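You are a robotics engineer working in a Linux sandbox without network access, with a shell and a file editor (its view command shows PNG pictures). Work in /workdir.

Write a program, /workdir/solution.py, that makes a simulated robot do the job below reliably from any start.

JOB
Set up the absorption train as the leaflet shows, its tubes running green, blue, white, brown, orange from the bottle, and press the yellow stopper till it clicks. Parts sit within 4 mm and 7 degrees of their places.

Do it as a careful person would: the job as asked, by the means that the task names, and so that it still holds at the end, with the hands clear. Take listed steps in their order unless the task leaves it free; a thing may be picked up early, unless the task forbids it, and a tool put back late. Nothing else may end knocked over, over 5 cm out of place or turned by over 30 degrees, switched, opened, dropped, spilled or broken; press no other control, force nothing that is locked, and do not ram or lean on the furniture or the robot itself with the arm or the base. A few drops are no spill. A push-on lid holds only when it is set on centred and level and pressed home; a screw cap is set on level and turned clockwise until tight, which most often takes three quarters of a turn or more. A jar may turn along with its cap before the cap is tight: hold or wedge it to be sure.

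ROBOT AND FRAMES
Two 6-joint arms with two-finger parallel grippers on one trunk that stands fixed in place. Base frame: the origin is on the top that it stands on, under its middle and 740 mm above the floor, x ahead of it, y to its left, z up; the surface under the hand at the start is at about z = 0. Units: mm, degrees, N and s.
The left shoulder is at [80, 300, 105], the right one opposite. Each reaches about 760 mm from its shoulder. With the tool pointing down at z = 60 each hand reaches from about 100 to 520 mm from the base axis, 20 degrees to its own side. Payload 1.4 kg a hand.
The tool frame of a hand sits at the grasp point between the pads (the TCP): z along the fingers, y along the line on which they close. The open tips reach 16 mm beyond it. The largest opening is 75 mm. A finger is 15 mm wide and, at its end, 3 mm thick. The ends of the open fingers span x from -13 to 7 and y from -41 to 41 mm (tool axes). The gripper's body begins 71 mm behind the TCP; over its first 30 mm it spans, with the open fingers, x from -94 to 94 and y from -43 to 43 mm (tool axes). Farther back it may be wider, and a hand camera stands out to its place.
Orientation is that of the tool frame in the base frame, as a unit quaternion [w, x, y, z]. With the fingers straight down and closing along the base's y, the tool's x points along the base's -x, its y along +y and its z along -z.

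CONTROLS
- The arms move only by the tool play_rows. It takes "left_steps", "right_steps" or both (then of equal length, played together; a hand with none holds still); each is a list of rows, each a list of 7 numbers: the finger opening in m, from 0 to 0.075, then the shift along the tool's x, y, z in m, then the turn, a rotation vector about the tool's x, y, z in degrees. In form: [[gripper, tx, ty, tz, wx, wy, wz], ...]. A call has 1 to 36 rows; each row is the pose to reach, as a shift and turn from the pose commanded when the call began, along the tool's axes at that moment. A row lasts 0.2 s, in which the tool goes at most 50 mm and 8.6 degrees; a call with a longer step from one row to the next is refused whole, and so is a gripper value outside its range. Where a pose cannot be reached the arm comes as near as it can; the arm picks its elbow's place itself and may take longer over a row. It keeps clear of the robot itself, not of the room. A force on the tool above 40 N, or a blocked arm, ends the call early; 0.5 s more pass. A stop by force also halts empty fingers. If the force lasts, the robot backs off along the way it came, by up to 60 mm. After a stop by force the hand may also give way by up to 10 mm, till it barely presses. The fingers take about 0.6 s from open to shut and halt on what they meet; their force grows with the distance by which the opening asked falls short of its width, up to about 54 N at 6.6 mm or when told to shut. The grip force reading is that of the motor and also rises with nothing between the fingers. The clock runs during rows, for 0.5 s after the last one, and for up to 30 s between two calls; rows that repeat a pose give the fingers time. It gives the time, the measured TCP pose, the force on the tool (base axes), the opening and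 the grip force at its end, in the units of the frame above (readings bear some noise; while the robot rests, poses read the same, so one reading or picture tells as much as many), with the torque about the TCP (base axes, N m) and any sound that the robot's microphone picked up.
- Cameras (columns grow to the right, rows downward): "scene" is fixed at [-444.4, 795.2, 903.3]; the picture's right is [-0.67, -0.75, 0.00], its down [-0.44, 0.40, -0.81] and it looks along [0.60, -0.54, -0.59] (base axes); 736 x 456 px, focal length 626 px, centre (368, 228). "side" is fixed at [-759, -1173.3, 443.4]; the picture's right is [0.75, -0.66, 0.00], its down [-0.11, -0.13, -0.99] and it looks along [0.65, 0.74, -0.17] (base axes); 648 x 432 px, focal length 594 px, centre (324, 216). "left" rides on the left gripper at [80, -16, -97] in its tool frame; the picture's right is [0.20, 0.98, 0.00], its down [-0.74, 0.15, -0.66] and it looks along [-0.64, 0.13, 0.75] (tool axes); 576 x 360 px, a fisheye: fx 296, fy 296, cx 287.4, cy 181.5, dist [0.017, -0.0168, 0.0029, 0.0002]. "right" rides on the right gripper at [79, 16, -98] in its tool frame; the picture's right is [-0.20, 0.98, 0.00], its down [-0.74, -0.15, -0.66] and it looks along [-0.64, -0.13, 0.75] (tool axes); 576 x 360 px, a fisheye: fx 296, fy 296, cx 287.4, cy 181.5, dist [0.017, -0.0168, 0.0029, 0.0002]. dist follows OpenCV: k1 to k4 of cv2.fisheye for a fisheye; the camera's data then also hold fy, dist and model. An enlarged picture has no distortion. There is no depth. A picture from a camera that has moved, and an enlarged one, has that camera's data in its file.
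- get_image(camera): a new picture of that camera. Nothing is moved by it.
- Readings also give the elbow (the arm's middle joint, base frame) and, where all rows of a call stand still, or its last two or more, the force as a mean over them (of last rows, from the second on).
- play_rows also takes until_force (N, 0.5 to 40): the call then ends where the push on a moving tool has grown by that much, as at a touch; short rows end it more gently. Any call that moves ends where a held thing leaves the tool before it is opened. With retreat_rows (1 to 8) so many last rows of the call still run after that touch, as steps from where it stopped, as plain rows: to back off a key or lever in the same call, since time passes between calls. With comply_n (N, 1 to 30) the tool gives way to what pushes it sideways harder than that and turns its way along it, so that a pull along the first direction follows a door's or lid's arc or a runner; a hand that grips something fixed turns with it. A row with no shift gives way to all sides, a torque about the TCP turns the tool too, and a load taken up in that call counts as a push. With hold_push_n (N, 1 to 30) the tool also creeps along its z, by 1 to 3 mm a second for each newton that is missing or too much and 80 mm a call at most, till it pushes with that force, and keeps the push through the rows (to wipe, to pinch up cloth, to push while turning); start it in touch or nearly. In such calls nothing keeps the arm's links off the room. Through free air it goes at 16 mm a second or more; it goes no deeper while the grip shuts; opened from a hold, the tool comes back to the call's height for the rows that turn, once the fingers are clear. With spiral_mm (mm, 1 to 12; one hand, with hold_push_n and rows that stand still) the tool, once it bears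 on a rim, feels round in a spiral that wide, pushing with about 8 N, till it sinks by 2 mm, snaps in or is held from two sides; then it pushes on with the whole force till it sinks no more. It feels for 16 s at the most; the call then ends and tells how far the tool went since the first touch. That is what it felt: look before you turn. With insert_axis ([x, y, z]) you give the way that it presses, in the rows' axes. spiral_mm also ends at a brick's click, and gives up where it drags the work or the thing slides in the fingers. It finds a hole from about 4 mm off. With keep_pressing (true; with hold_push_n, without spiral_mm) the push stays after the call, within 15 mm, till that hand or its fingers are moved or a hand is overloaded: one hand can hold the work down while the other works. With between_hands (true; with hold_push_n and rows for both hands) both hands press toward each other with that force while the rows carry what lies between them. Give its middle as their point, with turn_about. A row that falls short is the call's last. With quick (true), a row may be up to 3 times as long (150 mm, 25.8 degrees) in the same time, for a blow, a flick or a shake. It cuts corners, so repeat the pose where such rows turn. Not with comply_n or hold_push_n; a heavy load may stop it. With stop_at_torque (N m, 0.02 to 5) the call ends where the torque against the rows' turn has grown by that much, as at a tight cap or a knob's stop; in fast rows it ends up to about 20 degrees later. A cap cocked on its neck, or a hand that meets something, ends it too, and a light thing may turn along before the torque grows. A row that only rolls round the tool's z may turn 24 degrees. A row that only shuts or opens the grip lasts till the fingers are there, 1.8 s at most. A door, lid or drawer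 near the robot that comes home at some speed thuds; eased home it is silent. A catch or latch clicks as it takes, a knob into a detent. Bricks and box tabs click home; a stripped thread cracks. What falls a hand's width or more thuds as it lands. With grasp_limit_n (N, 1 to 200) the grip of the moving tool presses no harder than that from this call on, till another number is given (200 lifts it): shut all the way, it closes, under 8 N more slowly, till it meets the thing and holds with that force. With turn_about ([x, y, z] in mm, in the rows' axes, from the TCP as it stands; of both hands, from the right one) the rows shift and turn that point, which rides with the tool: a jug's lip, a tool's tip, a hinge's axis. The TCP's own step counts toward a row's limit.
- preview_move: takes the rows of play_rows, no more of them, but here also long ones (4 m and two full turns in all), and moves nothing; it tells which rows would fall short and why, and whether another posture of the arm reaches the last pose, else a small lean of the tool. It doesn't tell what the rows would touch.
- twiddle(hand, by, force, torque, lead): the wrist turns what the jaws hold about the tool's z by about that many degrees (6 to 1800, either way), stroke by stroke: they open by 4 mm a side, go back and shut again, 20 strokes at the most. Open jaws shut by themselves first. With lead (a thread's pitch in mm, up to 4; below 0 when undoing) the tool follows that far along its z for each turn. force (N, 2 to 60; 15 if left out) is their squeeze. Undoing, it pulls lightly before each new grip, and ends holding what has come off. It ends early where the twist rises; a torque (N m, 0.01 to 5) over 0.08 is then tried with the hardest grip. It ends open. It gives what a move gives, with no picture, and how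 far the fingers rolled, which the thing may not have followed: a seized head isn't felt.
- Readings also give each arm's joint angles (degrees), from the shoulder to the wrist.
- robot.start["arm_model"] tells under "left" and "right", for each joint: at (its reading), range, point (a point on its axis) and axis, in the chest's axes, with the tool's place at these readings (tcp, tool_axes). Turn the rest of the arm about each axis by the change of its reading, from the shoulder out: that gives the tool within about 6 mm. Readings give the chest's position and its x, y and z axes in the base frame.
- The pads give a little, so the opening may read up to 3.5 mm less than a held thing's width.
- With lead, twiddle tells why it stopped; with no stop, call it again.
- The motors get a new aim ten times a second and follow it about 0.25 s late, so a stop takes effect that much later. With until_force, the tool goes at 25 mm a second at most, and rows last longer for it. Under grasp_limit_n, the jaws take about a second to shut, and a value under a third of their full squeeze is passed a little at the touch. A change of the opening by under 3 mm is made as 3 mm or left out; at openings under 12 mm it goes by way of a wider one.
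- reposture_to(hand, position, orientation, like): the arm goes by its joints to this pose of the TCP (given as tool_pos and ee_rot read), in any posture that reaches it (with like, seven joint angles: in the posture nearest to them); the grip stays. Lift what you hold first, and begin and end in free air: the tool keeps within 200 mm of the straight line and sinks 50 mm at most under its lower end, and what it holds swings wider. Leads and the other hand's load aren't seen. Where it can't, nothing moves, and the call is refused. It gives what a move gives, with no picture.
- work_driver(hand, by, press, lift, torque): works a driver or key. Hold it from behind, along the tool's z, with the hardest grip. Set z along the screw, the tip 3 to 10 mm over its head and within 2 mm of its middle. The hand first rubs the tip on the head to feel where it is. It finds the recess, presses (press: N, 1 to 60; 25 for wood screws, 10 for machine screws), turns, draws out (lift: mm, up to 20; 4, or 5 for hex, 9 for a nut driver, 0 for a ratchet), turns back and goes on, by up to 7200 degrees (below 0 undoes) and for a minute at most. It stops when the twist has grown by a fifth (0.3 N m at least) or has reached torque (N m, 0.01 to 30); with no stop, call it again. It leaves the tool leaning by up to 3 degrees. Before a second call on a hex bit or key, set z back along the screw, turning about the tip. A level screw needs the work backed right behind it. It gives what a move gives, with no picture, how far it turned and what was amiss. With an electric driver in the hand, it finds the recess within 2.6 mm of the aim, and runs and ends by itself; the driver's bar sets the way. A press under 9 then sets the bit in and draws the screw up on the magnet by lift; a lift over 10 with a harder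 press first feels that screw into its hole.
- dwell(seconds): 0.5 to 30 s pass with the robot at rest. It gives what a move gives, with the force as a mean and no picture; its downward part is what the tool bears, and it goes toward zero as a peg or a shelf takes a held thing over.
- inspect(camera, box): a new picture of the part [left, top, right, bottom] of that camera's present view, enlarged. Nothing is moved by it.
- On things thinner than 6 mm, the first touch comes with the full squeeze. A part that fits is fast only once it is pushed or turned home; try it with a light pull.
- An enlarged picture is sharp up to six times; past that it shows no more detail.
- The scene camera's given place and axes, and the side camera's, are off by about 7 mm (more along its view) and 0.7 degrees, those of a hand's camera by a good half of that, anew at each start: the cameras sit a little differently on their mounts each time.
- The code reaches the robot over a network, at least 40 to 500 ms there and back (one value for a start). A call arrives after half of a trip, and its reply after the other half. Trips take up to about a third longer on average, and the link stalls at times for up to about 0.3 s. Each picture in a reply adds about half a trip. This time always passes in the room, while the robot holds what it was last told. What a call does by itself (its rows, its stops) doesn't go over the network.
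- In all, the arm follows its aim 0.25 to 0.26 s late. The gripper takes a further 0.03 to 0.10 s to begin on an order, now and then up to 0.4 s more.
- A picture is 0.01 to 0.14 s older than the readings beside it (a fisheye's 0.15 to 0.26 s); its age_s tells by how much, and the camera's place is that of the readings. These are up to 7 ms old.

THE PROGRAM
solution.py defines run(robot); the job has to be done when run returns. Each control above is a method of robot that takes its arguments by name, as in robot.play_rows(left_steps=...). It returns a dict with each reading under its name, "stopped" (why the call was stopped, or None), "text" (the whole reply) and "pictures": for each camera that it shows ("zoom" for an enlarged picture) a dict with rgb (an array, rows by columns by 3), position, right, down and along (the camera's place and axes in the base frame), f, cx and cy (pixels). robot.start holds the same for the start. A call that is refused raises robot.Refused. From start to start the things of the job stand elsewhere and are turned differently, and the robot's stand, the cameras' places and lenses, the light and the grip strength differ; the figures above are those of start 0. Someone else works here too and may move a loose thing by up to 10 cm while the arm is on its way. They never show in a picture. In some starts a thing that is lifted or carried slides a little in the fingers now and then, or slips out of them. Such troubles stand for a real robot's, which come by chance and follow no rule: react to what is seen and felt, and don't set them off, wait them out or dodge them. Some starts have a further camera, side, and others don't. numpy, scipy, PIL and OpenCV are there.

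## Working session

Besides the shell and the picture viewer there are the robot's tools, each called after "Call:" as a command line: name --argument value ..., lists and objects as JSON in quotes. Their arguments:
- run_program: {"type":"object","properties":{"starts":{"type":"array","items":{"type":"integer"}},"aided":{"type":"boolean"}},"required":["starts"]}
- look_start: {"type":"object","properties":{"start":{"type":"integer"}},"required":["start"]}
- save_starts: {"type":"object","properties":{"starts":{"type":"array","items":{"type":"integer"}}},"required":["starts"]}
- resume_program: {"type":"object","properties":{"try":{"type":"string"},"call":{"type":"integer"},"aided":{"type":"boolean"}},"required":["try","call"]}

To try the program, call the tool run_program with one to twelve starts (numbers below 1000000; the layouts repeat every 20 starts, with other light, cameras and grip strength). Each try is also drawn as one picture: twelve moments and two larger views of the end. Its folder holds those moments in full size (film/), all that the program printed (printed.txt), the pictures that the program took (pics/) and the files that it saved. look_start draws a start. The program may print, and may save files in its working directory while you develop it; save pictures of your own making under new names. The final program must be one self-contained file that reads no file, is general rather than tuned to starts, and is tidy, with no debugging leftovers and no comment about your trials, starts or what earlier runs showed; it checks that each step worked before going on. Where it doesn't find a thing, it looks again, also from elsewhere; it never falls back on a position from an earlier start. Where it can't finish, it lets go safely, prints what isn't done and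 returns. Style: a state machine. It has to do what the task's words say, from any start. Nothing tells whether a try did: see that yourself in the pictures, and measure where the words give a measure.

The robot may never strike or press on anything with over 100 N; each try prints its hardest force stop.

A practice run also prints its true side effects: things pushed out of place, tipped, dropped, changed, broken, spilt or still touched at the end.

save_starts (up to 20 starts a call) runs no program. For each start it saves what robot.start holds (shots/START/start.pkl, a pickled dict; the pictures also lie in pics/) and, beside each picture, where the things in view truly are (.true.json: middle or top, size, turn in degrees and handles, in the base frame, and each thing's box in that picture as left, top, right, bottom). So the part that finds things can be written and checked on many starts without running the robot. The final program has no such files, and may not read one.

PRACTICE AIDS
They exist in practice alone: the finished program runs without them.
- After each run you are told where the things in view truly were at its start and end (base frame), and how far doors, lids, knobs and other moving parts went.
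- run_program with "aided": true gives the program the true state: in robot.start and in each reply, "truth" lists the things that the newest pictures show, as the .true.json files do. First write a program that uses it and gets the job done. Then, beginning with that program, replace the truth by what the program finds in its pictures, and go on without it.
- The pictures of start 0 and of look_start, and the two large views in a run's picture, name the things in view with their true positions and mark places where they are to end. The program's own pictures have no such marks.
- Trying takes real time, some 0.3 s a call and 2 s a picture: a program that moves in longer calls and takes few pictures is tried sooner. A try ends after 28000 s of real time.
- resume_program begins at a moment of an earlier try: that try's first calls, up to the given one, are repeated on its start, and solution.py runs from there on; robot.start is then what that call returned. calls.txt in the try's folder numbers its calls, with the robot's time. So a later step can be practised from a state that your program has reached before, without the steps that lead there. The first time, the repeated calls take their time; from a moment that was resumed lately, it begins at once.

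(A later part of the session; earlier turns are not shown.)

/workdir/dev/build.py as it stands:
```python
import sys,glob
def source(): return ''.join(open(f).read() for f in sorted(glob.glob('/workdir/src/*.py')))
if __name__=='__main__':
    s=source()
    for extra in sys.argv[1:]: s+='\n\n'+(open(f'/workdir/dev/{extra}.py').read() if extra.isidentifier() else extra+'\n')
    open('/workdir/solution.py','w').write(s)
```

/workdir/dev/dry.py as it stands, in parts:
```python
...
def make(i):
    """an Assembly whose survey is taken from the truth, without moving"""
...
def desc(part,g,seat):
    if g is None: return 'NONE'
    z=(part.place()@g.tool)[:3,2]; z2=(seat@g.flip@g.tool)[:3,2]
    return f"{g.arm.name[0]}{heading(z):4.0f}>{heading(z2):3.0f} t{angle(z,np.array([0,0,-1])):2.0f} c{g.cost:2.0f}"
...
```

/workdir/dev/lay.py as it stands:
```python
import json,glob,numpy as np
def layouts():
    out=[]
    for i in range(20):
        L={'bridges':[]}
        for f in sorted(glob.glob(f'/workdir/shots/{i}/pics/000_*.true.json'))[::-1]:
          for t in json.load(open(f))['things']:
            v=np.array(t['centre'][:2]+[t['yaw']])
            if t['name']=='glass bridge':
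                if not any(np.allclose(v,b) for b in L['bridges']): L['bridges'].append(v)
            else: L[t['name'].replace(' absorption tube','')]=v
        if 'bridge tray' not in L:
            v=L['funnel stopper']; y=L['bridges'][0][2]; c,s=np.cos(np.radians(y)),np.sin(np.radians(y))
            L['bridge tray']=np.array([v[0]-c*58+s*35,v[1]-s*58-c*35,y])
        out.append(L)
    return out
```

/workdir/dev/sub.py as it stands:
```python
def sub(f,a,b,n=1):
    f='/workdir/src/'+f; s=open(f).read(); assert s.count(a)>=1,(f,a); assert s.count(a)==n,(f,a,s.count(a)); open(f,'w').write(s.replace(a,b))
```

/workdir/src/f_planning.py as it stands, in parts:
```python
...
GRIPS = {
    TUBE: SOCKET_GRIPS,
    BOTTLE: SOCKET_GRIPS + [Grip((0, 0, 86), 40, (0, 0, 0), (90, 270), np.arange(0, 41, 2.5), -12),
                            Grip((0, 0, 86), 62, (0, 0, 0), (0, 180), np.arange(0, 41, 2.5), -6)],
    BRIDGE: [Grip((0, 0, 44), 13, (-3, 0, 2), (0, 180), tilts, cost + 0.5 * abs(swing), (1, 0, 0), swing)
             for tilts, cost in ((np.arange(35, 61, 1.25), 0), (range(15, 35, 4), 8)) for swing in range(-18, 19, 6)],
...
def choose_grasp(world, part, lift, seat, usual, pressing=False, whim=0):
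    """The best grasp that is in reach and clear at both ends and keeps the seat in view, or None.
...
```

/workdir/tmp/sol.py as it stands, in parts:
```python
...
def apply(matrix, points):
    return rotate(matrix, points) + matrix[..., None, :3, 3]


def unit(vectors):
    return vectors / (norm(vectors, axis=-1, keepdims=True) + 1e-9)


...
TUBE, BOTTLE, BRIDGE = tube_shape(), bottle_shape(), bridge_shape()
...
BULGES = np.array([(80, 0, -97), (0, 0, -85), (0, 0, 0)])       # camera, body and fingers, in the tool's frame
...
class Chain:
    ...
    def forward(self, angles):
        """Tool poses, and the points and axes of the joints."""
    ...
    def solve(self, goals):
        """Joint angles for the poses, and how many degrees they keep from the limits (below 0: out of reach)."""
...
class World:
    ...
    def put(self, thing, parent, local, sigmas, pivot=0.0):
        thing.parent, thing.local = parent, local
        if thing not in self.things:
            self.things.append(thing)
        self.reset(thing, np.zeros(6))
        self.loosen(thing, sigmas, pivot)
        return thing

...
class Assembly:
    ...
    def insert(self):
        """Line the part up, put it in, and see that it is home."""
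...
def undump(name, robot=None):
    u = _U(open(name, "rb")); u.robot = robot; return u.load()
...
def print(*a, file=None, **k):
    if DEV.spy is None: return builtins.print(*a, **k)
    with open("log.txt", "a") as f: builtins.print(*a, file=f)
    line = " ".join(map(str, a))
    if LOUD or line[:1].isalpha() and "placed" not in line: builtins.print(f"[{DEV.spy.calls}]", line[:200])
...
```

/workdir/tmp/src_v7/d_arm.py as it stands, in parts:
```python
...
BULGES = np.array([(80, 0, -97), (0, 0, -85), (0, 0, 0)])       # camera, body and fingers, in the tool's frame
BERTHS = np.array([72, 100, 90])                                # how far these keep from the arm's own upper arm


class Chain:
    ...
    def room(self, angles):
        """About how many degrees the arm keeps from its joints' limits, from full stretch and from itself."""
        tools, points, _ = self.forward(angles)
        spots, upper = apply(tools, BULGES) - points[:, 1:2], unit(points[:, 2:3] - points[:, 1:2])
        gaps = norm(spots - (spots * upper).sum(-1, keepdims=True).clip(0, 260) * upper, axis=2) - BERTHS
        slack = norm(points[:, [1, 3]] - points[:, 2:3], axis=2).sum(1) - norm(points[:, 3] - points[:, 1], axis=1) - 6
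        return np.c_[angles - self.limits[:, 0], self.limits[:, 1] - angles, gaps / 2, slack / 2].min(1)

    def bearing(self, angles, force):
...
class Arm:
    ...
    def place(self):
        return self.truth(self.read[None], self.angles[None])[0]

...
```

View /workdir/runs/052_start8/film.png

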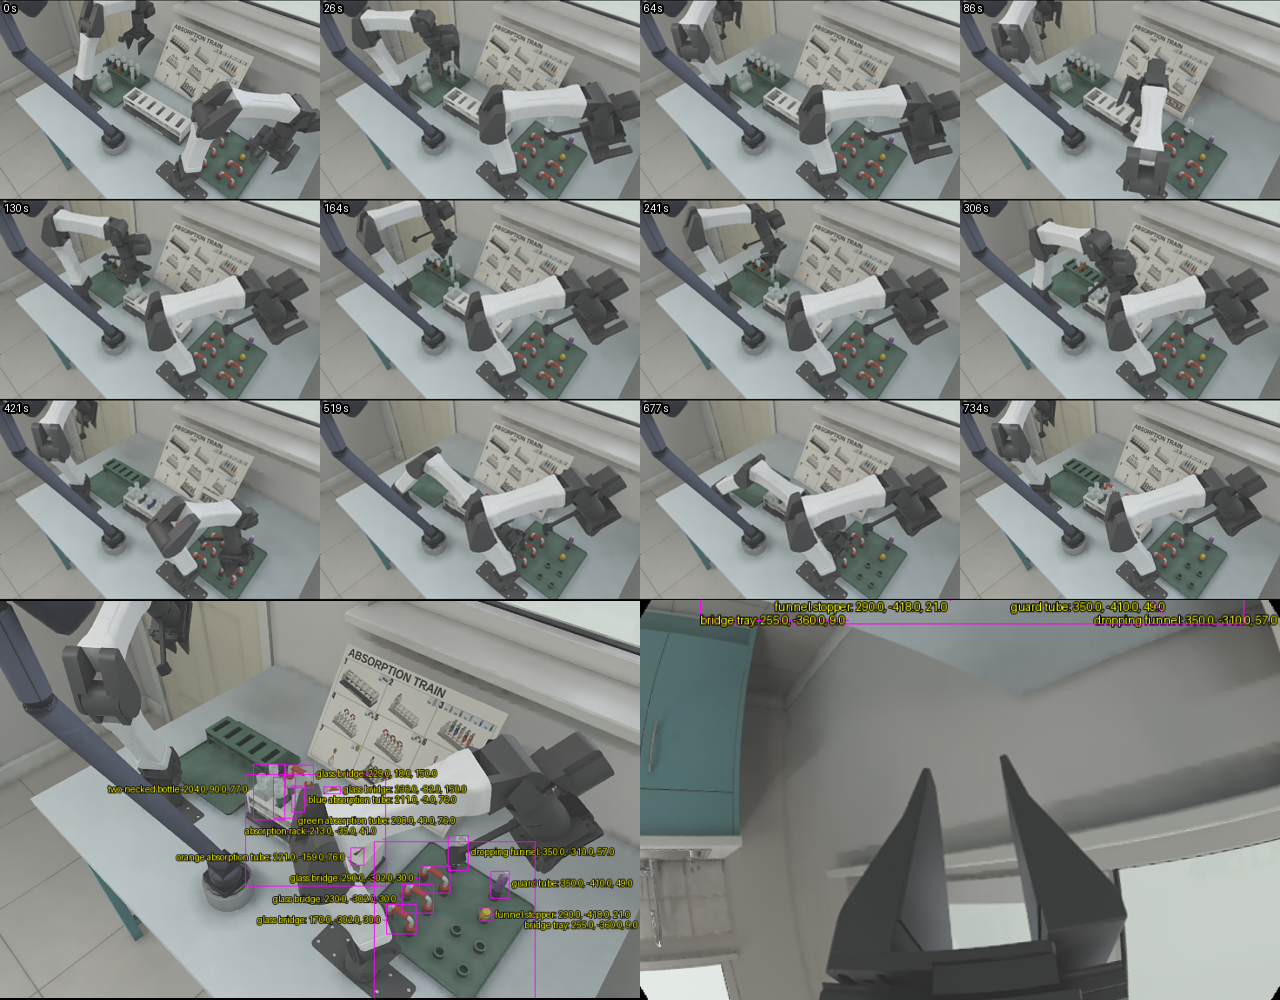

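```bash
cd /workdir && cat dev/load.py dev/dry.py && ls runs/052_start8 | head -20 && cat > tmp/o1.py <<'E'
import sys,pickle,glob
sys.path.insert(0,'/workdir/dev')
exec(open('/workdir/dev/load.py').read())
d='/workdir/runs/052_start8/'
a,_=undump(d+'state311.pkl')
R,L=a.right,a.left
t,p,ax=R.chain.forward(R.angles[None]); print('right angles',R.angles,'\npoints',p[0],'\ntool',t[0][:3,3], 'foot',R.chain.foot)
P=np.vstack([p[0],t[0][:3,3]])
line=np.vstack([np.linspace(P[i],P[i+1],30) for i in range(len(P)-1)]+[np.linspace(R.chain.foot,P[0],10)])
for n,name,goal,read,F,ok in pickle.load(open(d+'moves.pkl','rb')):
    if name=='left' and n>305:
        ang,room=L.chain.solve(read[None]); _,pp,_=L.chain.forward(ang)
        spots=np.vstack([apply(read,BULGES),pp[0,3:]])
        D=norm(spots[:,None]-line,axis=2)
        if not ok or D.min()<170: print(n,ok,read[:3,3],'room',room,'dist',D.min(1),'col',norm(spots[:3,:2]-R.chain.foot[:2],axis=1), line[D.min(0).argmin()])
E
python3 tmp/o1.py
```

```text
import sys,types,pickle,json,time,glob,os
sys.path.insert(0,'/workdir/dev')
from build import source
open('/workdir/tmp/sol.py','w').write(source()+'\n\n'+open('/workdir/dev/tail.py').read())
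sys.path.insert(0,'/workdir/tmp')
import sol
from sol import *
from PIL import Image
np.set_printoptions(precision=2,suppress=True,linewidth=200)
def overlay(world,arm,shot,things,scale=1,anywhere=False):
    im=cv2.resize(shot.rgb,None,fx=scale,fy=scale,interpolation=cv2.INTER_CUBIC)
    for t in things:
        v=world.view(arm,t); E=world.edges(shot,t,v,world.screens(arm,t) if t in world.things else [],anywhere)
        if len(E)==0: continue
        u,n=shot.project(v,E); d,c=shot.edges_near(u,n,E[:,6:],2)
        for p,ok in zip(u,(c*np.exp(-d*d)).max(1)):
            p=(p+.5)*scale-.5; cv2.circle(im,(int(p[0]*16),int(p[1]*16)),10,(0,255,255) if ok>0.4 else (255,0,255),-1,cv2.LINE_AA,4)
    return np.ascontiguousarray(im[::-1,::-1])
def sheet(ims,cols,out='/workdir/tmp/a.png'):
    w=max(i.shape[1] for i in ims); h=max(i.shape[0] for i in ims)
    W=np.zeros((h*((len(ims)+cols-1)//cols),w*cols,3),np.uint8)
    for k,i in enumerate(ims): W[(k//cols)*h:(k//cols)*h+i.shape[0],(k%cols)*w:(k%cols)*w+i.shape[1]]=i
    Image.fromarray(W).save(out)

def rundir(r): r=str(r); return glob.glob('/workdir/runs/%03d_start%s'%(int(r.split('.')[0]),r.split('.')[1] if '.' in r else '*'))[0]
def getlook(run,n): return sol.undump(f'{rundir(run)}/look{n:03d}.pkl')
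def getstate(run,n): return sol.undump(f'{rundir(run)}/state{n:03d}.pkl')[0]
def named(a,name): return [t for t in a.world.things if t.name.startswith(name)]
def fitshape(cases,make,p,steps,rounds=3,doubt=np.diag([2,2,2,1.5,1.5,1.5])**2):
    """cases: (world,arm,shot,thing); coordinate descent on shape parameters"""
    views=[w.view(a,t) for w,a,sh,t in cases]; scr=[w.screens(a,t) for w,a,sh,t in cases]
    def merit(p,keep=False):
        S=make(**p); tot=[]
        for k,(w,a,sh,t) in enumerate(cases):
            t.shape=S; at=lambda v:w.edges(sh,t,v,scr[k])
            st,_,share,n=sh.polish(lambda s:views[k]@exp(s),doubt,np.zeros(6),at); tot.append(share)
            if keep: views[k]=views[k]@exp(st)
        return np.mean(tot)
    best=merit(p,True); steps=dict(steps)
    for r in range(rounds):
        for k,s in steps.items():
            c=[(merit({**p,k:p[k]+s*m}),m) for m in(-3,-2,-1,1,2,3)]
            v,m=max(c)
            if v>best: p[k]=round(p[k]+s*m,2); best=merit(p,True)
        steps={k:s*.6 for k,s in steps.items()}; print(round(best,3),p)
    S=make(**p); ims=[]
    for k,(w,a,sh,t) in enumerate(cases):
        t.shape=S; t.local=t.local@inv(w.view(a,t))@views[k]; ims.append(overlay(w,a,sh,[t]))
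    return ims
import sys; sys.path.insert(0,'/workdir/dev')
from load import *
from lay import layouts
LAY=layouts()
class FakeRobot:
    Refused=Exception
    def __init__(s,i): s.start=pickle.load(open(f'/workdir/shots/{i}/start.pkl','rb'))
def make(i):
    """an Assembly whose survey is taken from the truth, without moving"""
    a=Assembly(Spy(FakeRobot(i))); L=LAY[i]
    P=lambda v,z=0: shift(v[0],v[1],z)@turn(z=v[2])
    def seek(arm,t,*_):
        if t.shape is RACK: t.local=P(L['absorption rack'])
        if t.shape is TRAY: t.local=P(L['bridge tray'])
        if t.shape is STAND: t.local=P(L['orange'])
    a.seek=seek; a.view_of=lambda *k: None; a.world.locate=lambda *k: True; a.park=lambda arm: None; a.hands.play=lambda *k,**kw: True
    def nt(tubes):
        for n,t in zip(['white','green','orange','brown','blue'][::-1],tubes): t.name=n+' tube'
        return [named(a,c)[0] for c in ORDER]
    a.name_tubes=nt
    import io,contextlib
    with contextlib.redirect_stdout(io.StringIO()): sol.dump=lambda *k:None; a.survey()
    return a
def desc(part,g,seat):
    if g is None: return 'NONE'
    z=(part.place()@g.tool)[:3,2]; z2=(seat@g.flip@g.tool)[:3,2]
    return f"{g.arm.name[0]}{heading(z):4.0f}>{heading(z2):3.0f} t{angle(z,np.array([0,0,-1])):2.0f} c{g.cost:2.0f}"
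if __name__=='__main__':
  for i in map(int,sys.argv[1:]) if len(sys.argv)>1 else range(20):
    a=make(i); out=[]
    for st in a.steps:
        if True:
            g=choose_grasp(a.world,st.part,st.lift,st.seat,a.arm,st.pressing); a.arm=g.arm if g else a.arm
            out.append(st.part.name[:1]+":"+desc(st.part,g,st.seat.place())) if g is None or g.cost>8 or st.part.shape in (FUNNEL,STOPPER,BOTTLE) else None
        a.world.put(st.part,st.seat.holder,st.seat.local,np.ones(6))
    print(f'{i:2d}',' | '.join(out),flush=True)
calls.txt
film
film.png
log.txt
look005.pkl
look008.pkl
look011.pkl
look014.pkl
look017.pkl
look020.pkl
look023.pkl
look026.pkl
look029.pkl
look032.pkl
look036.pkl
look039.pkl
look042.pkl
look045.pkl
look049.pkl
look053.pkl
right angles [-34.5 -22.3  99.6  63.4  89.8  -1.6] 
points [[  60.1  -300.     63.9 ]
 [  76.59 -311.34  104.8 ]
 [  -5.96 -254.57  349.04]
 [ 180.13 -382.44  461.47]
 [ 244.   -426.38  429.24]
 [ 237.2  -421.63  376.88]] 
tool [ 277.14 -449.99  247.66] foot [  60.1 -300.     0. ]
309 True [ 175.9 -296.4   82.8] room [34.88] dist [175.9  120.97 102.81 178.62 127.87 119.45] col [177.01 124.47 115.86] [  76.59 -311.34  104.8 ]
310 True [ 175.9 -296.3   82.8] room [34.93] dist [175.97 121.03 102.83 178.71 127.93 119.52] col [177.08 124.53 115.86] [  76.59 -311.34  104.8 ]
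312 False [ 176.8 -298.6   79.3] room [36.63] dist [174.93 120.2  104.19 179.85 128.06 119.33] col [175.85 124.36 116.71] [  76.59 -311.34  104.8 ]
313 True [ 176.6 -298.8   79.3] room [36.55] dist [174.65 119.92 103.97 179.59 127.77 119.05] col [175.57 124.08 116.51] [  76.59 -311.34  104.8 ]
315 False [ 176.6 -298.8   79.2] room [36.56] dist [174.66 119.91 104.   179.59 127.76 119.04] col [175.57 124.08 116.51] [  76.59 -311.34  104.8 ]
316 False [ 176.6 -298.8   79.1] room [36.58] dist [174.66 119.9  104.02 179.59 127.75 119.03] col [175.57 124.08 116.51] [  76.59 -311.34  104.8 ]
317 False [ 176.6 -298.7   79. ] room [36.48] dist [174.77 119.86 104.06 179.34 127.48 118.84] col [175.68 124.04 116.51] [  76.59 -311.34  104.8 ]
318 False [ 176.6 -298.7   79. ] room [36.48] dist [174.77 119.86 104.06 179.34 127.48 118.84] col [175.68 124.04 116.51] [  76.59 -311.34  104.8 ]
319 False [ 176.7 -298.7   78.9] room [36.49] dist [174.84 119.92 104.18 179.39 127.55 118.9 ] col [175.75 124.12 116.61] [  76.59 -311.34  104.8 ]
320 True [ 176.3 -299.2   78.2] room [36.73] dist [174.19 119.41 103.91 179.47 127.47 118.69] col [175.03 123.71 116.2 ] [  76.59 -311.34  104.8 ]
321 True [ 176.3 -296.2   80.7] room [35.17] dist [176.58 121.44 103.7  179.2  128.42 120.02] col [177.62 125.12 116.26] [  76.59 -311.34  104.8 ]
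322 True [ 152.5 -221.4  110.9] room [24.02] dist [218.12 145.01 117.85 168.16 115.82 124.3 ] col [218.29 145.39 121.31] [  19.66 -272.19  273.24]
323 True [ 152.3 -221.4  110.8] room [24.05] dist [218.04 144.9  117.72 168.05 115.65 124.17] col [218.21 145.29 121.16] [  19.66 -272.19  273.24]
325 False [ 155.7 -220.8  113.4] room [19.17] dist [217.91 139.62 120.54 149.06  94.48 109.62] col [218.58 140.04 124.15] [  19.66 -272.19  273.24]
326 True [ 155.7 -220.8  113.4] room [19.17] dist [217.91 139.62 120.54 149.06  94.48 109.62] col [218.58 140.04 124.15] [  19.66 -272.19  273.24]
328 False [ 160.7 -221.6  110.5] room [19.95] dist [219.32 141.37 123.13 150.54  96.39 111.19] col [219.73 141.51 127.54] [  19.66 -272.19  273.24]
329 False [ 162.7 -218.4  111.6] room [19.42] dist [221.49 142.94 126.88 148.74  94.56 110.96] col [222.06 143.14 131.09] [  19.66 -272.19  273.24]
330 False [ 164.5 -217.2  113.9] room [18.46] dist [222.82 143.67 129.12 147.    93.09 110.32] col [223.39 143.8  133.25] [  19.66 -272.19  273.24]
331 False [ 164.5 -216.9  112.9] room [18.79] dist [223.05 143.81 129.28 147.02  92.93 110.38] col [223.61 143.97 133.44] [  19.66 -272.19  273.24]
332 True [ 164.5 -216.9  112.9] room [18.79] dist [223.05 143.81 129.28 147.02  92.93 110.38] col [223.61 143.97 133.44] [  19.66 -272.19  273.24]
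337 False [ 172.1 -198.4  158.6] room [32.41] dist [237.62 162.32 151.07 173.36 111.45 134.4 ] col [232.81 162.76 151.22] [   8.27 -264.36  306.93]
338 False [ 172.  -198.4  158.6] room [32.41] dist [237.55 162.25 150.99 173.31 111.39 134.36] col [232.75 162.71 151.14] [   8.27 -264.36  306.93]
339 True [ 168.  -216.   145.5] room [26.06] dist [234.34 153.89 135.03 167.   108.28 123.61] col [232.19 153.08 136.74] [  11.12 -266.32  298.5 ]
340 True [ 168.  -216.   145.5] room [26.06] dist [234.34 153.89 135.03 167.   108.28 123.61] col [232.19 153.08 136.74] [  11.12 -266.32  298.5 ]
342 False [ 159.1 -236.2  147.7] room [20.73] dist [218.33 138.79 115.75 158.88 101.47 111.21] col [216.69 137.08 117.78] [  11.12 -266.32  298.5 ]
343 False [ 162.3 -234.6  153.2] room [19.87] dist [219.2  139.21 119.97 156.    97.74 109.4 ] col [217.3  137.32 121.33] [   8.27 -264.36  306.93]
351 False [ 177.5 -163.6  203.4] room [18.] dist [277.01 196.72 182.68 208.04 142.43 162.  ] col [277.69 197.43 179.97] [  19.71 -272.21  364.54]
352 False [ 177.5 -163.7  203.5] room [18.01] dist [277.07 196.8  182.62 208.35 142.72 162.22] col [277.72 197.47 179.89] [  19.71 -272.21  364.54]
353 False [ 178.1 -164.6  202.6] room [17.87] dist [276.64 196.42 182.34 207.47 142.2  161.81] col [277.19 196.89 179.6 ] [  19.71 -272.21  364.54]
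354 True [ 178.1 -164.6  202.7] room [17.84] dist [276.64 196.42 182.35 207.5  142.21 161.81] col [277.19 196.89 179.6 ] [  19.71 -272.21  364.54]
356 False [ 178.1 -164.6  202.7] room [17.84] dist [276.64 196.42 182.35 207.5  142.21 161.81] col [277.19 196.89 179.6 ] [  19.71 -272.21  364.54]
363 True [ 163.1 -241.2  116.8] room [23.56] dist [217.41 148.77 112.02 204.27 137.66 144.61] col [213.85 148.08 118.6 ] [  76.59 -311.34  104.8 ]
364 True [ 163.  -241.2  116.9] room [23.57] dist [217.34 148.71 111.95 204.22 137.61 144.56] col [213.77 148.02 118.52] [  76.59 -311.34  104.8 ]
366 False [ 147.6 -249.9  191.7] room [28.77] dist [214.99 140.74 106.17 203.87 133.34 133.95] col [204.26 137.82 100.83] [  53.81 -295.68  172.18]
373 False [ 125.4 -230.6  136. ] room [38.24] dist [198.01 130.08  94.49 182.27 110.52 125.9 ] col [195.55 133.33  95.29] [  68.05 -305.46  130.07]
374 True [ 166.  -193.2  146.6] room [5.17] dist [263.11 189.69 149.65 199.1  172.15 175.03] col [258.49 184.82 150.4 ] [  65.2  -303.51  138.49]
375 True [ 167.3 -192.8  145.4] room [5.27] dist [264.18 190.73 150.76 199.69 173.55 176.  ] col [259.71 185.88 151.6 ] [  65.2  -303.51  138.49]
376 True [ 167.3 -192.8  145.4] room [5.27] dist [264.18 190.73 150.76 199.69 173.55 176.  ] col [259.71 185.88 151.6 ] [  65.2  -303.51  138.49]
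378 False [ 146.1 -258.2  152.6] room [14.3] dist [209.59 140.49  93.79 181.25 137.67 132.85] col [208.12 135.23  95.62] [  65.2  -303.51  138.49]
379 True [ 192.8 -166.4  182.7] room [10.22] dist [275.86 200.73 190.04 198.2  144.97 167.8 ] col [277.18 198.39 188.3 ] [  38.96 -285.44  376.17]
380 True [ 192.7 -166.4  182.8] room [10.5] dist [275.94 200.84 189.98 198.72 145.31 168.02] col [277.29 198.53 188.23] [  38.96 -285.44  376.17]
385 True [ 146.9 -269.2  152. ] room [5.63] dist [ 99.26 110.48  89.52 177.27 140.82 149.48] col [109.41 105.33  92.1 ] [  68.05 -305.46  130.07]
386 True [ 146.8 -269.2  152. ] room [5.64] dist [ 99.24 110.4   89.43 177.22 140.75 149.4 ] col [109.41 105.27  92.01] [  68.05 -305.46  130.07]
388 True [ 179.6 -300.    85.2] room [10.96] dist [168.81 114.09 105.47 150.09 114.67 107.59] col [170.65 116.96 119.5 ] [  76.59 -311.34  104.8 ]
389 True [ 179.6 -299.9   85.1] room [11.03] dist [169.09 114.37 105.5  150.55 115.19 107.99] col [170.96 117.26 119.5 ] [  76.59 -311.34  104.8 ]
391 True [ 176.9 -299.2   82.3] room [11.69] dist [168.74 112.57 103.52 149.25 112.69 105.77] col [170.39 115.63 116.8 ] [  76.59 -311.34  104.8 ]
392 True [ 176.7 -299.2   82. ] room [11.78] dist [168.8  112.46 103.39 149.18 112.5  105.57] col [170.46 115.55 116.6 ] [  76.59 -311.34  104.8 ]
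393 True [ 175.4 -299.    80. ] room [12.31] dist [168.23 111.28 102.62 148.36 110.86 104.15] col [169.73 114.52 115.3 ] [  76.59 -311.34  104.8 ]
394 True [ 175.5 -299.2   82. ] room [12.21] dist [168.09 111.55 102.23 148.79 111.46 104.71] col [169.63 114.59 115.4 ] [  76.59 -311.34  104.8 ]
395 True [ 175.8 -299.4   83.5] room [11.83] dist [168.09 111.86 102.17 148.94 112.03 105.14] col [169.68 114.75 115.7 ] [  76.59 -311.34  104.8 ]
396 False [ 175.3 -302.8   83.9] room [12.05] dist [165.36 109.95 101.26 148.08 110.92 103.74] col [167.12 113.03 115.23] [  76.59 -311.34  104.8 ]
397 True [ 175.3 -302.8   83.9] room [12.19] dist [165.62 110.18 101.26 148.49 111.32 104.05] col [167.42 113.27 115.23] [  76.59 -311.34  104.8 ]
399 False [ 175.3 -302.8   83.8] room [11.83] dist [165.45 110.01 101.28 148.02 111.09 103.83] col [167.24 113.1  115.23] [  76.59 -311.34  104.8 ]
400 False [ 175.2 -302.8   83.7] room [11.86] dist [165.39 109.92 101.21 147.95 110.97 103.73] col [167.17 113.01 115.13] [  76.59 -311.34  104.8 ]
401 False [ 175.2 -302.8   83.6] room [11.87] dist [165.39 109.91 101.23 147.94 110.95 103.7 ] col [167.17 113.01 115.13] [  76.59 -311.34  104.8 ]
402 False [ 175.2 -302.8   83.6] room [11.87] dist [165.39 109.91 101.23 147.94 110.95 103.7 ] col [167.17 113.01 115.13] [  76.59 -311.34  104.8 ]
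403 False [ 175.2 -302.8   83.5] room [11.89] dist [165.4  109.9  101.25 147.94 110.92 103.68] col [167.17 113.01 115.13] [  76.59 -311.34  104.8 ]
404 True [ 175.3 -303.3   80.5] room [12.74] dist [165.3  109.51 101.98 148.2  110.7  103.34] col [167.05 113.14 115.25] [  76.59 -311.34  104.8 ]
405 False [ 175.3 -303.3   80.5] room [12.74] dist [165.3  109.51 101.98 148.2  110.7  103.34] col [167.05 113.14 115.25] [  76.59 -311.34  104.8 ]
406 True [ 190.9 -184.1  140.6] room [18.8] dist [257.91 190.04 173.01 197.52 158.93 167.32] col [259.52 188.64 174.76] [  38.96 -285.44  376.17]
407 True [ 190.9 -184.1  140.5] room [18.82] dist [257.92 190.04 173.01 197.52 158.97 167.31] col [259.52 188.64 174.76] [  38.96 -285.44  376.17]
412 True [ 157.7 -228.4  153.6] room [4.89] dist [169.32 163.04 120.11 220.87 195.58 200.77] col [176.37 158.03 121.05] [  65.2  -303.51  138.49]
413 True [ 157.7 -228.4  153.6] room [4.89] dist [169.32 163.04 120.11 220.87 195.58 200.77] col [176.37 158.03 121.05] [  65.2  -303.51  138.49]
415 True [ 174.5 -295.9   78.4] room [34.12] dist [176.01 120.3  102.58 177.5  127.17 118.84] col [176.96 124.05 114.47] [  76.59 -311.34  104.8 ]
416 True [ 174.1 -296.    78.3] room [34.12] dist [175.68 119.93 102.21 177.23 126.76 118.46] col [176.62 123.67 114.07] [  76.59 -311.34  104.8 ]
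418 True [ 174.5 -295.9   78.5] room [34.28] dist [175.98 120.28 102.55 177.59 127.11 118.81] col [176.93 124.02 114.47] [  76.59 -311.34  104.8 ]
419 True [ 174.6 -298.1   82.4] room [33.17] dist [174.21 119.34 101.41 176.46 126.83 118.09] col [175.39 122.95 114.52] [  76.59 -311.34  104.8 ]
420 False [ 174.7 -298.6   81.6] room [33.3] dist [173.82 118.96 101.62 176.24 126.4  117.73] col [174.96 122.68 114.61] [  76.59 -311.34  104.8 ]
421 True [ 174.7 -298.5   81.6] room [33.35] dist [173.89 119.02 101.63 176.32 126.46 117.79] col [175.04 122.73 114.61] [  76.59 -311.34  104.8 ]
423 False [ 174.7 -298.5   81.5] room [33.3] dist [173.99 119.18 101.66 176.54 126.85 118.09] col [175.13 122.91 114.61] [  76.59 -311.34  104.8 ]
424 False [ 174.7 -298.5   81.4] room [33.32] dist [173.99 119.17 101.68 176.54 126.84 118.08] col [175.13 122.91 114.61] [  76.59 -311.34  104.8 ]
425 False [ 175.  -298.3   77.5] room [33.23] dist [173.98 118.45 102.96 175.18 125.1  116.81] col [174.94 122.55 114.91] [  76.59 -311.34  104.8 ]
426 False [ 175.  -298.4   77.5] room [33.18] dist [173.9  118.38 102.95 175.1  125.04 116.75] col [174.87 122.49 114.91] [  76.59 -311.34  104.8 ]
427 False [ 175.  -298.4   77.5] room [33.18] dist [173.9  118.38 102.95 175.1  125.04 116.75] col [174.87 122.49 114.91] [  76.59 -311.34  104.8 ]
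428 True [ 175.6 -299.    77.5] room [33.29] dist [173.21 117.98 103.45 174.71 124.41 116.27] col [174.15 122.18 115.5 ] [  76.59 -311.34  104.8 ]
429 True [ 175.  -299.7   84.1] room [31.47] dist [171.3  117.1  101.24 172.63 123.27 115.14] col [172.51 120.6  114.9 ] [  76.59 -311.34  104.8 ]
430 True [ 176.9 -299.6   79.3] room [32.8] dist [172.79 118.29 104.17 174.48 124.62 116.54] col [173.84 122.41 116.8 ] [  76.59 -311.34  104.8 ]
431 True [ 177.3 -301.3   78.8] room [33.33] dist [171.92 117.71 104.5  174.82 124.77 116.35] col [172.95 122.13 117.21] [  76.59 -311.34  104.8 ]
432 True [ 176.9 -302.1   78.4] room [33.52] dist [171.05 116.79 104.14 174.29 123.83 115.44] col [172.03 121.31 116.82] [  76.59 -311.34  104.8 ]
433 True [ 176.4 -302.2  105.7] room [27.29] dist [169.62 119.6  100.24 173.02 127.65 118.29] col [171.75 120.73 116.32] [  76.59 -311.34  104.8 ]
```

```bash
cd /workdir && cat > tmp/o2.py <<'E'
import sys,pickle,glob
sys.path.insert(0,'/workdir/dev')
from load import *
for d in sorted(glob.glob('/workdir/runs/04[79]_*')):
    out={'left':(999,),'right':(999,)}; short=[]
    for n,name,goal,read,F,ok in pickle.load(open(d+'/moves.pkl','rb')):
        foot=np.array([60,-300 if name=='left' else 300])
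        c=norm(apply(read,BULGES)[:,:2]-foot,axis=1).min()
        out[name]=min(out[name],(round(c),n))
        if not ok: short.append((n,name[0],round(c)))
    print(d[-11:],out,short)
E
python3 tmp/o2.py
```

```text
047_start54 {'left': (335, 25), 'right': (275, 311)} []
047_start55 {'left': (209, 21), 'right': (226, 34)} []
047_start57 {'left': (206, 27), 'right': (270, 302)} []
047_start58 {'left': (305, 184), 'right': (211, 37)} []
047_start59 {'left': (270, 460), 'right': (241, 311)} []
047_start61 {'left': (330, 234), 'right': (282, 324)} [(208, 'l', 753)]
049_start62 {'left': (301, 24), 'right': (272, 309)} []
049_start63 {'left': (307, 210), 'right': (242, 307)} []
049_start64 {'left': (226, 27), 'right': (232, 309)} []
049_start65 {'left': (201, 27), 'right': (258, 314)} []
049_start66 {'left': (160, 235), 'right': (217, 314)} []
049_start67 {'left': (211, 453), 'right': (204, 319)} [(115, 'l', 871)]
049_start68 {'left': (112, 294), 'right': (268, 421)} [(52, 'l', 459), (55, 'l', 454)]
049_start69 {'left': (299, 444), 'right': (245, 295)} []
049_start70 {'left': (265, 24), 'right': (268, 298)} []
049_start71 {'left': (176, 230), 'right': (184, 300)} []
049_start73 {'left': (289, 181), 'right': (281, 304)} []
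049_start76 {'left': (273, 457), 'right': (213, 304)} []
```

```bash
cd /workdir && for x in "68 294" "66 235" "71 230" "71 300"; do set -- $x; echo "--- $1 $2"; grep -n -B7 -A6 "^  ($2) " runs/049_start$1/log.txt | cut -c1-170; done
```

```text
--- 68 294
508-== grasp bottle-green bridge call 288 t=463.8
509-  (289) l n=3 at [ 179.3 -296.9   79.5] lag [ 4.3 -2.3  8.5 -0.6 -0.4  0.3] F [ 2.1 -7.5  1.7] w 28.6 g 0.2   
510-  (290) l n=5 at [ 178.  -295.2   44.2] lag [ 4.4 -1.3  4.1 -0.1 -0.3  0.1] F [0.7 0.7 0.6] w 28.6 g 0.0   
511-  (291) l n=1 at [ 178.  -295.2   44.2] lag [ 4.4 -1.3  4.1 -0.1 -0.3  0.1] F [-0.1 -1.   0.2] w 28.6 g 0.1   
512-    [292] l bottle-green bridge 0.90 d=[ 0.9 -0.2  0.1 -0.1 -0.2  0. ]
513-    [292] l fingers 0.82 d=[-0.  0.  0. -0.  0. -0.]
514-  (293) l n=3 at [ 177.5 -296.6   45.8] lag [ 4.5 -1.8  3.1 -0.1 -0.2  0.2] F [ 0.9 -1.3  0.5] w 28.6 g 0.0   
515:  (294) l n=3 at [ 175.2 -297.    45.1] lag [ 2.4 -2.4  0.8  0.3 -0.1  0.1] F [ 0.8 -1.1  0.9] w 28.6 g 0.0   
516-  (295) l n=3 at [ 175.8 -296.5   46. ] lag [ 1.8 -2.4 -0.4  0.1 -0.1 -0. ] F [ 0.5 -2.6 -1.2] w 28.6 g 0.1   
517-  (296) l n=3 at [ 176.3 -296.4   46.2] lag [ 1.5 -2.5 -1.6  0.  -0.1  0. ] F [ 0.2  0.  -0.1] w 28.6 g 0.1   
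518-  (297) l n=3 at [ 176.5 -296.4   47.7] lag [ 1.2 -2.5 -1.5 -0.  -0.  -0. ] F [-2.   3.  -1.8] w 28.6 g 0.0   
519-  (298) l n=3 at [ 177.1 -296.2   49.6] lag [ 1.9 -2.2  0.4  0.1 -0.1  0.1] F [0.5 1.6 0. ] w 11.0 g 48.0 {'grasp_limit_n': 50}  
520-== lift bottle-green bridge call 298 t=477.0
521-  (299) l n=5 at [ 177.2 -295.2   77.1] lag [ 1.4 -1.5 -3.8  0.4  0.  -0. ] F [-1.8  6.5 -2.3] w 11.2 g 49.8   
--- 66 235
396-  way 22 2 0.5s [18.3 17. ]
397-  (232) l n=15 at [ 220.7 -266.    83.6] lag [ 2.9  0.4  4.7  0.1 -0.1  0.5] F [ 2.5 -5.1  1.3] w 28.9 g 0.1   
398-  (233) l n=1 at [ 220.8 -265.9   83.1] lag [ 3.   0.5  4.2  0.1 -0.1  0.5] F [0.6 0.8 0. ] w 28.9 g 0.0   
399-    [234] l tray 0.79 d=[ 1.3 -4.2 -1.  -0.1 -1.3 -0.4]
400-    [234] l green-blue bridge 0.85 d=[-0.3 -0.1  0.1  0.   1.1  0.1]
401-   grasp az -90 tilt 39 point [ 0.  0. 44.]
402-== grasp green-blue bridge call 234 t=350.7
403:  (235) l n=3 at [ 217.3 -263.8   71.5] lag [ 2.1  1.  -4.3  0.7  0.1  0.1] F [ 0.8 -2.9  0.3] w 28.9 g 0.0   
404-  (236) l n=3 at [ 217.8 -264.7   77.3] lag [ 2.7  0.5 -3.1  0.3  0.   0.3] F [ 2.2 -7.   0.7] w 28.9 g 0.1   
405-  (237) l n=5 at [ 217.5 -264.7   49.7] lag [ 2.8  0.1 -1.4  0.   0.1  0.3] F [ 1.  -0.7 -0.4] w 28.9 g 0.1   
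406-  (238) l n=1 at [ 217.5 -264.7   49.8] lag [ 2.8  0.1 -1.3  0.   0.1  0.3] F [-0.1 -0.3 -0.4] w 28.9 g 0.1   
407-    [239] l green-blue bridge 0.87 d=[ 0.3  0.2 -0.2 -0.  -0.1 -0. ]
408-    [239] l fingers 0.88 d=[ 0. -0.  0. -0.  0. -0.]
409-  (240) l n=3 at [ 217.3 -264.7   50.1] lag [ 2.8 -0.  -1.2  0.   0.1  0.3] F [-0.1 -0.4  0.4] w 11.2 g 51.1 {'grasp_limit_n': 50}  
--- 71 230
387-  (226) l n=17 at [ 225.4 -213.3   82.1] lag [ 0.6  1.1  4.1 -0.5 -0.   0.7] F [-1.5  1.9 -0.5] w 29.4 g 0.1   
388-  (227) l n=1 at [ 225.4 -213.3   82.1] lag [ 0.6  1.1  4.1 -0.6 -0.1  0.6] F [-0.9  1.5 -1.2] w 29.4 g 0.2   
389-    [228] l tray 0.66 d=[ 2.5 -7.7 -1.4 -0.4 -1.3 -0.5]
390-    [228] l green-blue bridge 0.91 d=[ 0.1 -0.1 -0.1  0.1  1.1  0.2]
391-   grasp az -90 tilt 34 point [ 0.  0. 44.]
392-== grasp green-blue bridge call 228 t=348.7
393-  (229) l n=3 at [ 221.  -217.    80.5] lag [ 0.5  0.2  4.5 -0.5  0.   0.3] F [-0.8  1.7  0.1] w 29.4 g 0.1   
394:  (230) l n=5 at [ 221.  -217.2   50.6] lag [ 0.8 -0.3  5.8 -0.5  0.1  0.2] F [-0.2  0.8  0.5] w 29.4 g 0.1   
395-  (231) l n=1 at [ 220.5 -217.2   51. ] lag [ 0.4 -0.3  6.2 -0.5  0.1  0.2] F [-0.2 -0.2 -0.6] w 29.4 g 0.0   
396-    [232] l green-blue bridge 0.91 d=[ 0.4  0.1 -0.  -0.  -0.2  0.2]
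397-    [232] l fingers 0.87 d=[ 0.  0.  0. -0. -0. -0.]
398-  (233) l n=3 at [ 220.3 -217.1   46.3] lag [ 0.  -0.6  2.6 -0.1  0.2 -0.1] F [ 0.   2.2 -0.7] w 29.4 g 0.0   
399-  (234) l n=3 at [ 221.  -216.1   45.3] lag [ 0.3 -0.1 -0.1  0.3  0.4 -0.3] F [ 0.3 -2.3  0. ] w 29.4 g 0.1   
400-  (235) l n=3 at [ 220.7 -215.3   45.4] lag [ 0.1  0.9 -2.4  0.4  0.3 -0.1] F [ 1.4 -2.3 -0.2] w 29.4 g 0.0   
--- 71 300
518-  (296) r n=3 at [ 220.8 -106.    48.4] lag [-0.8  0.1  1.1 -0.1 -0.1  0. ] F [ 0.   0.3 -0.2] w 11.2 g 49.5 {'grasp_limit_n': 50}  
519-== lift bottle-green bridge call 296 t=447.6
520-  (297) r n=5 at [ 220.1 -105.3   74.8] lag [-1.   0.2 -2.4 -0.4  0.1 -0.2] F [ 1.3 -0.6  0.1] w 11.2 g 50.3   
521-  (298) r n=1 at [ 220.1 -105.    74.8] lag [-1.1  0.4 -2.4 -0.3  0.1 -0.1] F [ 0.6  0.1 -1.5] w 11.2 g 49.9   
522-    [299] r bottle-green bridge 0.73 d=[-0.6 -0.3  0.6  0.6  0.2  0. ]
523-== carry bottle-green bridge call 299 t=450.1
524-  way 22 3 0.5s [14.9 15. ]
525:  (300) r n=24 at [232.5 252.6 197.4] lag [-2.7 -3.   1.  -0.3 -0.  -0.2] F [-0.5 -1.8 -0.5] w 11.2 g 49.6   
526-  (301) r n=1 at [232.5 252.6 197.4] lag [-2.7 -3.   1.  -0.3 -0.  -0.2] F [-1.  -1.7 -1. ] w 11.2 g 48.7   
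527-    [302] r rack 0.65 d=[ 1.7 -0.3  1.2 -0.4 -0.3 -0.3]
528-    [302] r bottle 0.60 d=[-0.6 -0.2 -0.3 -0.3  0.1  0.1]
529-    [302] r green tube 0.55 d=[-0.1  0.3 -0.3 -0.6  0.3  0.4]
530-    [302] r bottle-green bridge 0.70 d=[0.  0.  0.1 0.1 0.1 0.1]
531-== insert bottle-green bridge call 302 t=458.2
```

```bash
cd /workdir && cat tmp/synth.py && (python3 dev/dry.py 0 1 2 3 4 5 6 7 8 9 > tmp/s1.txt & sleep 3; python3 dev/dry.py 10 11 12 13 14 15 16 17 18 19 > tmp/s2.txt; wait); cat tmp/s1.txt tmp/s2.txt
```

```text
import sys; sys.path.insert(0,'/workdir/dev')
import dry
from dry import *
rng=np.random.default_rng(int(sys.argv[1])); n=0
for dx,dy in eval(sys.argv[2]):
    u=lambda a: a*rng.uniform(-1,1)
    LAY[0]={'bridge tray':np.array([355+dx,-260+dy,-90]),'absorption rack':np.array([310+dx+u(15),60+dy+u(15),-90+u(6)]),'orange':np.array([396+dx+u(15),385+dy+u(15),-90+u(4)])}
    a=make(0); out=[]
    for st in a.steps:
        g=choose_grasp(a.world,st.part,st.lift,st.seat,a.arm,st.pressing); a.arm=g.arm if g else a.arm
        if g is None or g.cost>(22 if st.pressing else 15) or (st.part.shape is BOTTLE and g.grip.width<30): out.append(st.name[8:20]+":"+desc(st.part,g,st.seat.place()))
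        a.world.put(st.part,st.seat.holder,st.seat.local,np.ones(6))
    n+=1
    if out: print(dx,dy,LAY[0]['absorption rack'].round(),LAY[0]['orange'].round(),' | '.join(out),flush=True)
print(n,'layouts')
 0 b:l   2> -2 t13 c-7 | g:r  90> 88 t35 c10 | f:r  60> 58 t50 c12 | s:r  60> 58 t58 c10 | s:l -47>-47 t35 c17
 1 b:l   1> -4 t13 c-7 | g:r -88> 86 t38 c11 | f:r  62> 56 t50 c12 | s:r  62> 56 t58 c11 | s:l -49>-49 t35 c17
 2 b:l  -3> -2 t13 c-7 | g:r  90> 88 t35 c 9 | f:r  68> 66 t50 c10 | s:r  68> 66 t55 c 9 | s:l -32>-32 t33 c17
 3 b:l  -4> -3 t13 c-7 | g:r -90> 87 t35 c10 | f:r  60> 57 t45 c 9 | s:r  68> 65 t55 c 7 | s:l -48>-48 t40 c19
 4 b:l   2>  0 t13 c-7 | g:r -90> 90 t35 c10 | f:r  60> 60 t45 c 8 | s:r  68> 68 t53 c 7 | s:l -67>-67 t48 c19
 5 b:l   0> -2 t10 c-7 | g:r -90> 88 t35 c10 | f:r  60> 58 t40 c 4 | s:r  68> 66 t48 c 7 | s:l -47>-47 t35 c18
 6 b:l   2> -4 t13 c-7 | f:l -60>-64 t40 c 6 | s:l -52>-56 t48 c 7 | s:l -49>-49 t45 c17
 7 b:l  -2> -6 t13 c-7 | f:l -37>-43 t30 c 5 | s:l -22>-29 t45 c 6 | s:l -43>-43 t50 c17
 8 b:l -88>-86 t 5 c 3 | o:l -50>-49 t35 c11 | g:r -90> 94 t35 c12 | b:r  90> 94 t35 c 9 | f:r  45> 49 t30 c 3 | s:r  52> 56 t38 c 6 | s:l -49>-49 t35 c18
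 9 b:l   0> -1 t10 c-8 | b:r  88> 89 t55 c 8 | f:l -47>-46 t40 c 6 | s:l -47>-46 t45 c 6 | s:l  -8> -8 t33 c15
10 b:l   3>  4 t13 c-7 | g:r  90> 94 t35 c 9 | f:r  75> 79 t50 c11 | s:r  60> 64 t55 c 8 | s:l -33>-33 t33 c17
11 b:l   0>  4 t15 c-7 | f:l -37>-33 t30 c 5 | s:l -22>-19 t45 c 6 | s:l -34>-34 t58 c18
12 b:l   1>  0 t10 c-7 | f:l -37>-37 t45 c10 | s:l -60>-60 t53 c 7 | s:l -45>-45 t40 c16
13 b:l   0>  2 t13 c-7 | g:r  90> 92 t35 c 9 | f:r  60> 62 t45 c10 | s:r  60> 62 t55 c 7 | s:l -43>-43 t33 c17
14 b:l   3> -2 t13 c-7 | g:r -90> 88 t38 c12 | f:r  68> 66 t50 c12 | s:r  60> 58 t58 c12 | s:l -47>-47 t35 c17
15 b:l   2>  6 t13 c-7 | g:r -90> 96 t39 c11 | f:r  60> 66 t50 c11 | s:r  60> 66 t55 c 9 | s:l -32>-32 t33 c17
16 b:l  -1> -2 t10 c-7 | b:r  90> 88 t56 c13 | f:l -45>-47 t40 c 6 | s:l -37>-39 t45 c 7 | s:l  -9> -9 t35 c16
17 b:l  -3>  4 t 8 c-6 | g:r -90> 94 t35 c10 | f:r  60> 64 t40 c 4 | s:r  60> 64 t45 c 7 | s:l -56>-56 t35 c18
18 b:l   0>  0 t13 c-7 | g:r  90> 90 t35 c 9 | f:r  60> 60 t50 c10 | s:r  60> 60 t55 c 8 | s:l -37>-37 t33 c17
19 b:l  -1>  1 t13 c-7 | f:r  68> 68 t50 c10 | s:r  61> 61 t55 c10 | s:l -36>-36 t35 c18
```

```bash
cd /workdir && python3 - <<'E'
import sys
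sys.path.insert(0,'dev')
from sub import sub
sub('d_arm.py', '''BERTHS = np.array([72, 100, 90])                                # how far these keep from the arm's own upper arm
''', '''BERTHS = np.array([72, 100, 90])                                # how far these keep from the arm's own upper arm
APART = 150                                                     # and, with the wrist, from the other arm's upright
''')
sub('d_arm.py', '''        """About how many degrees the arm keeps from its joints' limits, from full stretch and from itself."""
        tools, points, _ = self.forward(angles)
        spots, upper = apply(tools, BULGES) - points[:, 1:2], unit(points[:, 2:3] - points[:, 1:2])
        gaps = norm(spots - (spots * upper).sum(-1, keepdims=True).clip(0, 260) * upper, axis=2) - BERTHS
        slack = norm(points[:, [1, 3]] - points[:, 2:3], axis=2).sum(1) - norm(points[:, 3] - points[:, 1], axis=1) - 6
        return np.c_[angles - self.limits[:, 0], self.limits[:, 1] - angles, gaps / 2, slack / 2].min(1)
''', '''        """About how many degrees the arm keeps from its joints' limits, from full stretch and from both upper arms."""
        tools, points, _ = self.forward(angles)
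        bulges = apply(tools, BULGES)
        spots, upper = bulges - points[:, 1:2], unit(points[:, 2:3] - points[:, 1:2])
        gaps = norm(spots - (spots * upper).sum(-1, keepdims=True).clip(0, 260) * upper, axis=2) - BERTHS
        apart = norm(np.hstack([bulges, points[:, 3:]])[..., :2] - self.foot[:2] * (1, -1), axis=2) - APART
        slack = norm(points[:, [1, 3]] - points[:, 2:3], axis=2).sum(1) - norm(points[:, 3] - points[:, 1], axis=1) - 6
        return np.c_[angles - self.limits[:, 0], self.limits[:, 1] - angles, gaps / 2, apart / 2, slack / 2].min(1)
''')
E
cat > tmp/drb.py <<'E'
import sys; sys.path.insert(0,'/workdir/dev')
from dry import *
for i in map(int,sys.argv[1:]):
    a=make(i); out=[]; t=time.time()
    for st in a.steps:
        g=choose_grasp(a.world,st.part,st.lift,st.seat,a.arm,st.pressing); a.arm=g.arm if g else a.arm
        if g is None or st.part.shape is BRIDGE: out.append(desc(st.part,g,st.seat.place())+(" s%d"%(GRIPS[BRIDGE].index(g.grip)%7*6-18) if g else st.name))
        a.world.put(st.part,st.seat.holder,st.seat.local,np.ones(6))
    print(f'{i:2d}',' | '.join(out),'%.0fs'%(time.time()-t),flush=True)
E
(python3 tmp/drb.py 0 1 2 3 4 5 6 7 8 9 > tmp/s1.txt & sleep 3; python3 tmp/drb.py 10 11 12 13 14 15 16 17 18 19 > tmp/s2.txt; wait); cat tmp/s1.txt tmp/s2.txt
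```

```text
 0 r  90> 88 t35 c10 s0 | r  90> 88 t35 c 4 s0 | r  90> 88 t43 c 4 s0 | r  90> 88 t35 c 4 s0 | r  90> 88 t35 c 4 s0 11s
 1 r -88> 86 t38 c11 s0 | r  92> 86 t35 c 5 s0 | r  92> 86 t43 c 4 s0 | r  92> 86 t35 c 4 s0 | r  92> 86 t35 c 4 s0 11s
 2 r  90> 88 t35 c 9 s0 | r  90> 88 t35 c 4 s0 | r  90> 88 t40 c 4 s0 | r  90> 88 t35 c 4 s0 | r  90> 88 t35 c 4 s0 11s
 3 r -90> 87 t35 c10 s0 | r  90> 87 t35 c 6 s0 | r  90> 87 t38 c 4 s0 | r  90> 87 t35 c 4 s0 | r  90> 87 t35 c 4 s0 10s
 4 r -90> 90 t35 c10 s0 | r  90> 90 t35 c 6 s0 | r  90> 90 t35 c 4 s0 | r  90> 90 t35 c 4 s0 | r  90> 90 t35 c 4 s0 10s
 5 r -90> 88 t35 c10 s0 | r -90> 88 t35 c 8 s0 | r  90> 88 t35 c 4 s0 | r  90> 88 t35 c 4 s0 | r  90> 88 t35 c 4 s0 10s
 6 l -90>-94 t39 c 5 s0 | r  90> 86 t35 c 6 s0 | r  90> 86 t44 c 4 s0 | r  90> 86 t35 c 4 s0 | r  90> 86 t35 c 4 s0 10s
 7 r  90> 84 t48 c 7 s0 | r  90> 84 t35 c 4 s0 | r  90> 84 t54 c 7 s0 | r  90> 84 t35 c 4 s0 | r  90> 84 t35 c 4 s0 10s
 8 r -90> 94 t35 c12 s0 | r -90> 94 t35 c 8 s0 | r 102>106 t28 c18 s-6 | r  90> 94 t35 c 7 s0 | r  90> 94 t35 c 4 s0 10s
 9 l -84>-83 t35 c 7 s6 | r  88> 89 t35 c 6 s0 | r  88> 89 t55 c 8 s0 | r  88> 89 t39 c 4 s0 | r  88> 89 t35 c 4 s0 11s
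10 r  90> 94 t35 c 9 s0 | r  90> 94 t35 c 4 s0 | r  90> 94 t41 c 4 s0 | r  90> 94 t35 c 4 s0 | r  90> 94 t35 c 4 s0 11s
11 r  90> 94 t49 c 7 s0 | r  90> 94 t35 c 4 s0 | r  90> 94 t53 c 7 s0 | r  90> 94 t36 c 4 s0 | r  90> 94 t35 c 4 s0 9s
12 r  90> 90 t44 c 7 s0 | r  90> 90 t35 c 4 s0 | r  90> 90 t48 c 5 s0 | r  90> 90 t35 c 4 s0 | r  90> 90 t35 c 4 s0 11s
13 r  90> 92 t35 c 9 s0 | r  90> 92 t35 c 4 s0 | r  90> 92 t39 c 4 s0 | r  90> 92 t35 c 4 s0 | r  90> 92 t35 c 4 s0 11s
14 r -90> 88 t38 c12 s0 | r  90> 88 t35 c 4 s0 | r  90> 88 t44 c 4 s0 | r  90> 88 t35 c 4 s0 | r  90> 88 t35 c 4 s0 12s
15 r -90> 96 t39 c11 s0 | r  90> 96 t35 c 4 s0 | r  90> 96 t41 c 4 s0 | r  90> 96 t35 c 4 s0 | r  90> 96 t35 c 4 s0 12s
16 r  90> 88 t54 c 7 s0 | r  90> 88 t38 c 4 s0 | r  90> 88 t56 c13 s0 | r  90> 88 t41 c 4 s0 | r  90> 88 t35 c 4 s0 11s
17 r -90> 94 t35 c10 s0 | r -90> 94 t35 c 8 s0 | r  90> 94 t35 c 4 s0 | r  90> 94 t35 c 4 s0 | r  90> 94 t35 c 4 s0 10s
18 r  90> 90 t35 c 9 s0 | r  90> 90 t35 c 4 s0 | r  90> 90 t39 c 4 s0 | r  90> 90 t35 c 4 s0 | r  90> 90 t35 c 4 s0 11s
19 r  91> 91 t36 c 7 s0 | r  91> 91 t35 c 4 s0 | r  91> 91 t41 c 4 s0 | r  91> 91 t35 c 4 s0 | r  91> 91 t35 c 4 s0 11s
```

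```bash
cd /workdir && python3 dev/build.py tail && awk 'length>120' src/*.py
```

```text
(no output)
```

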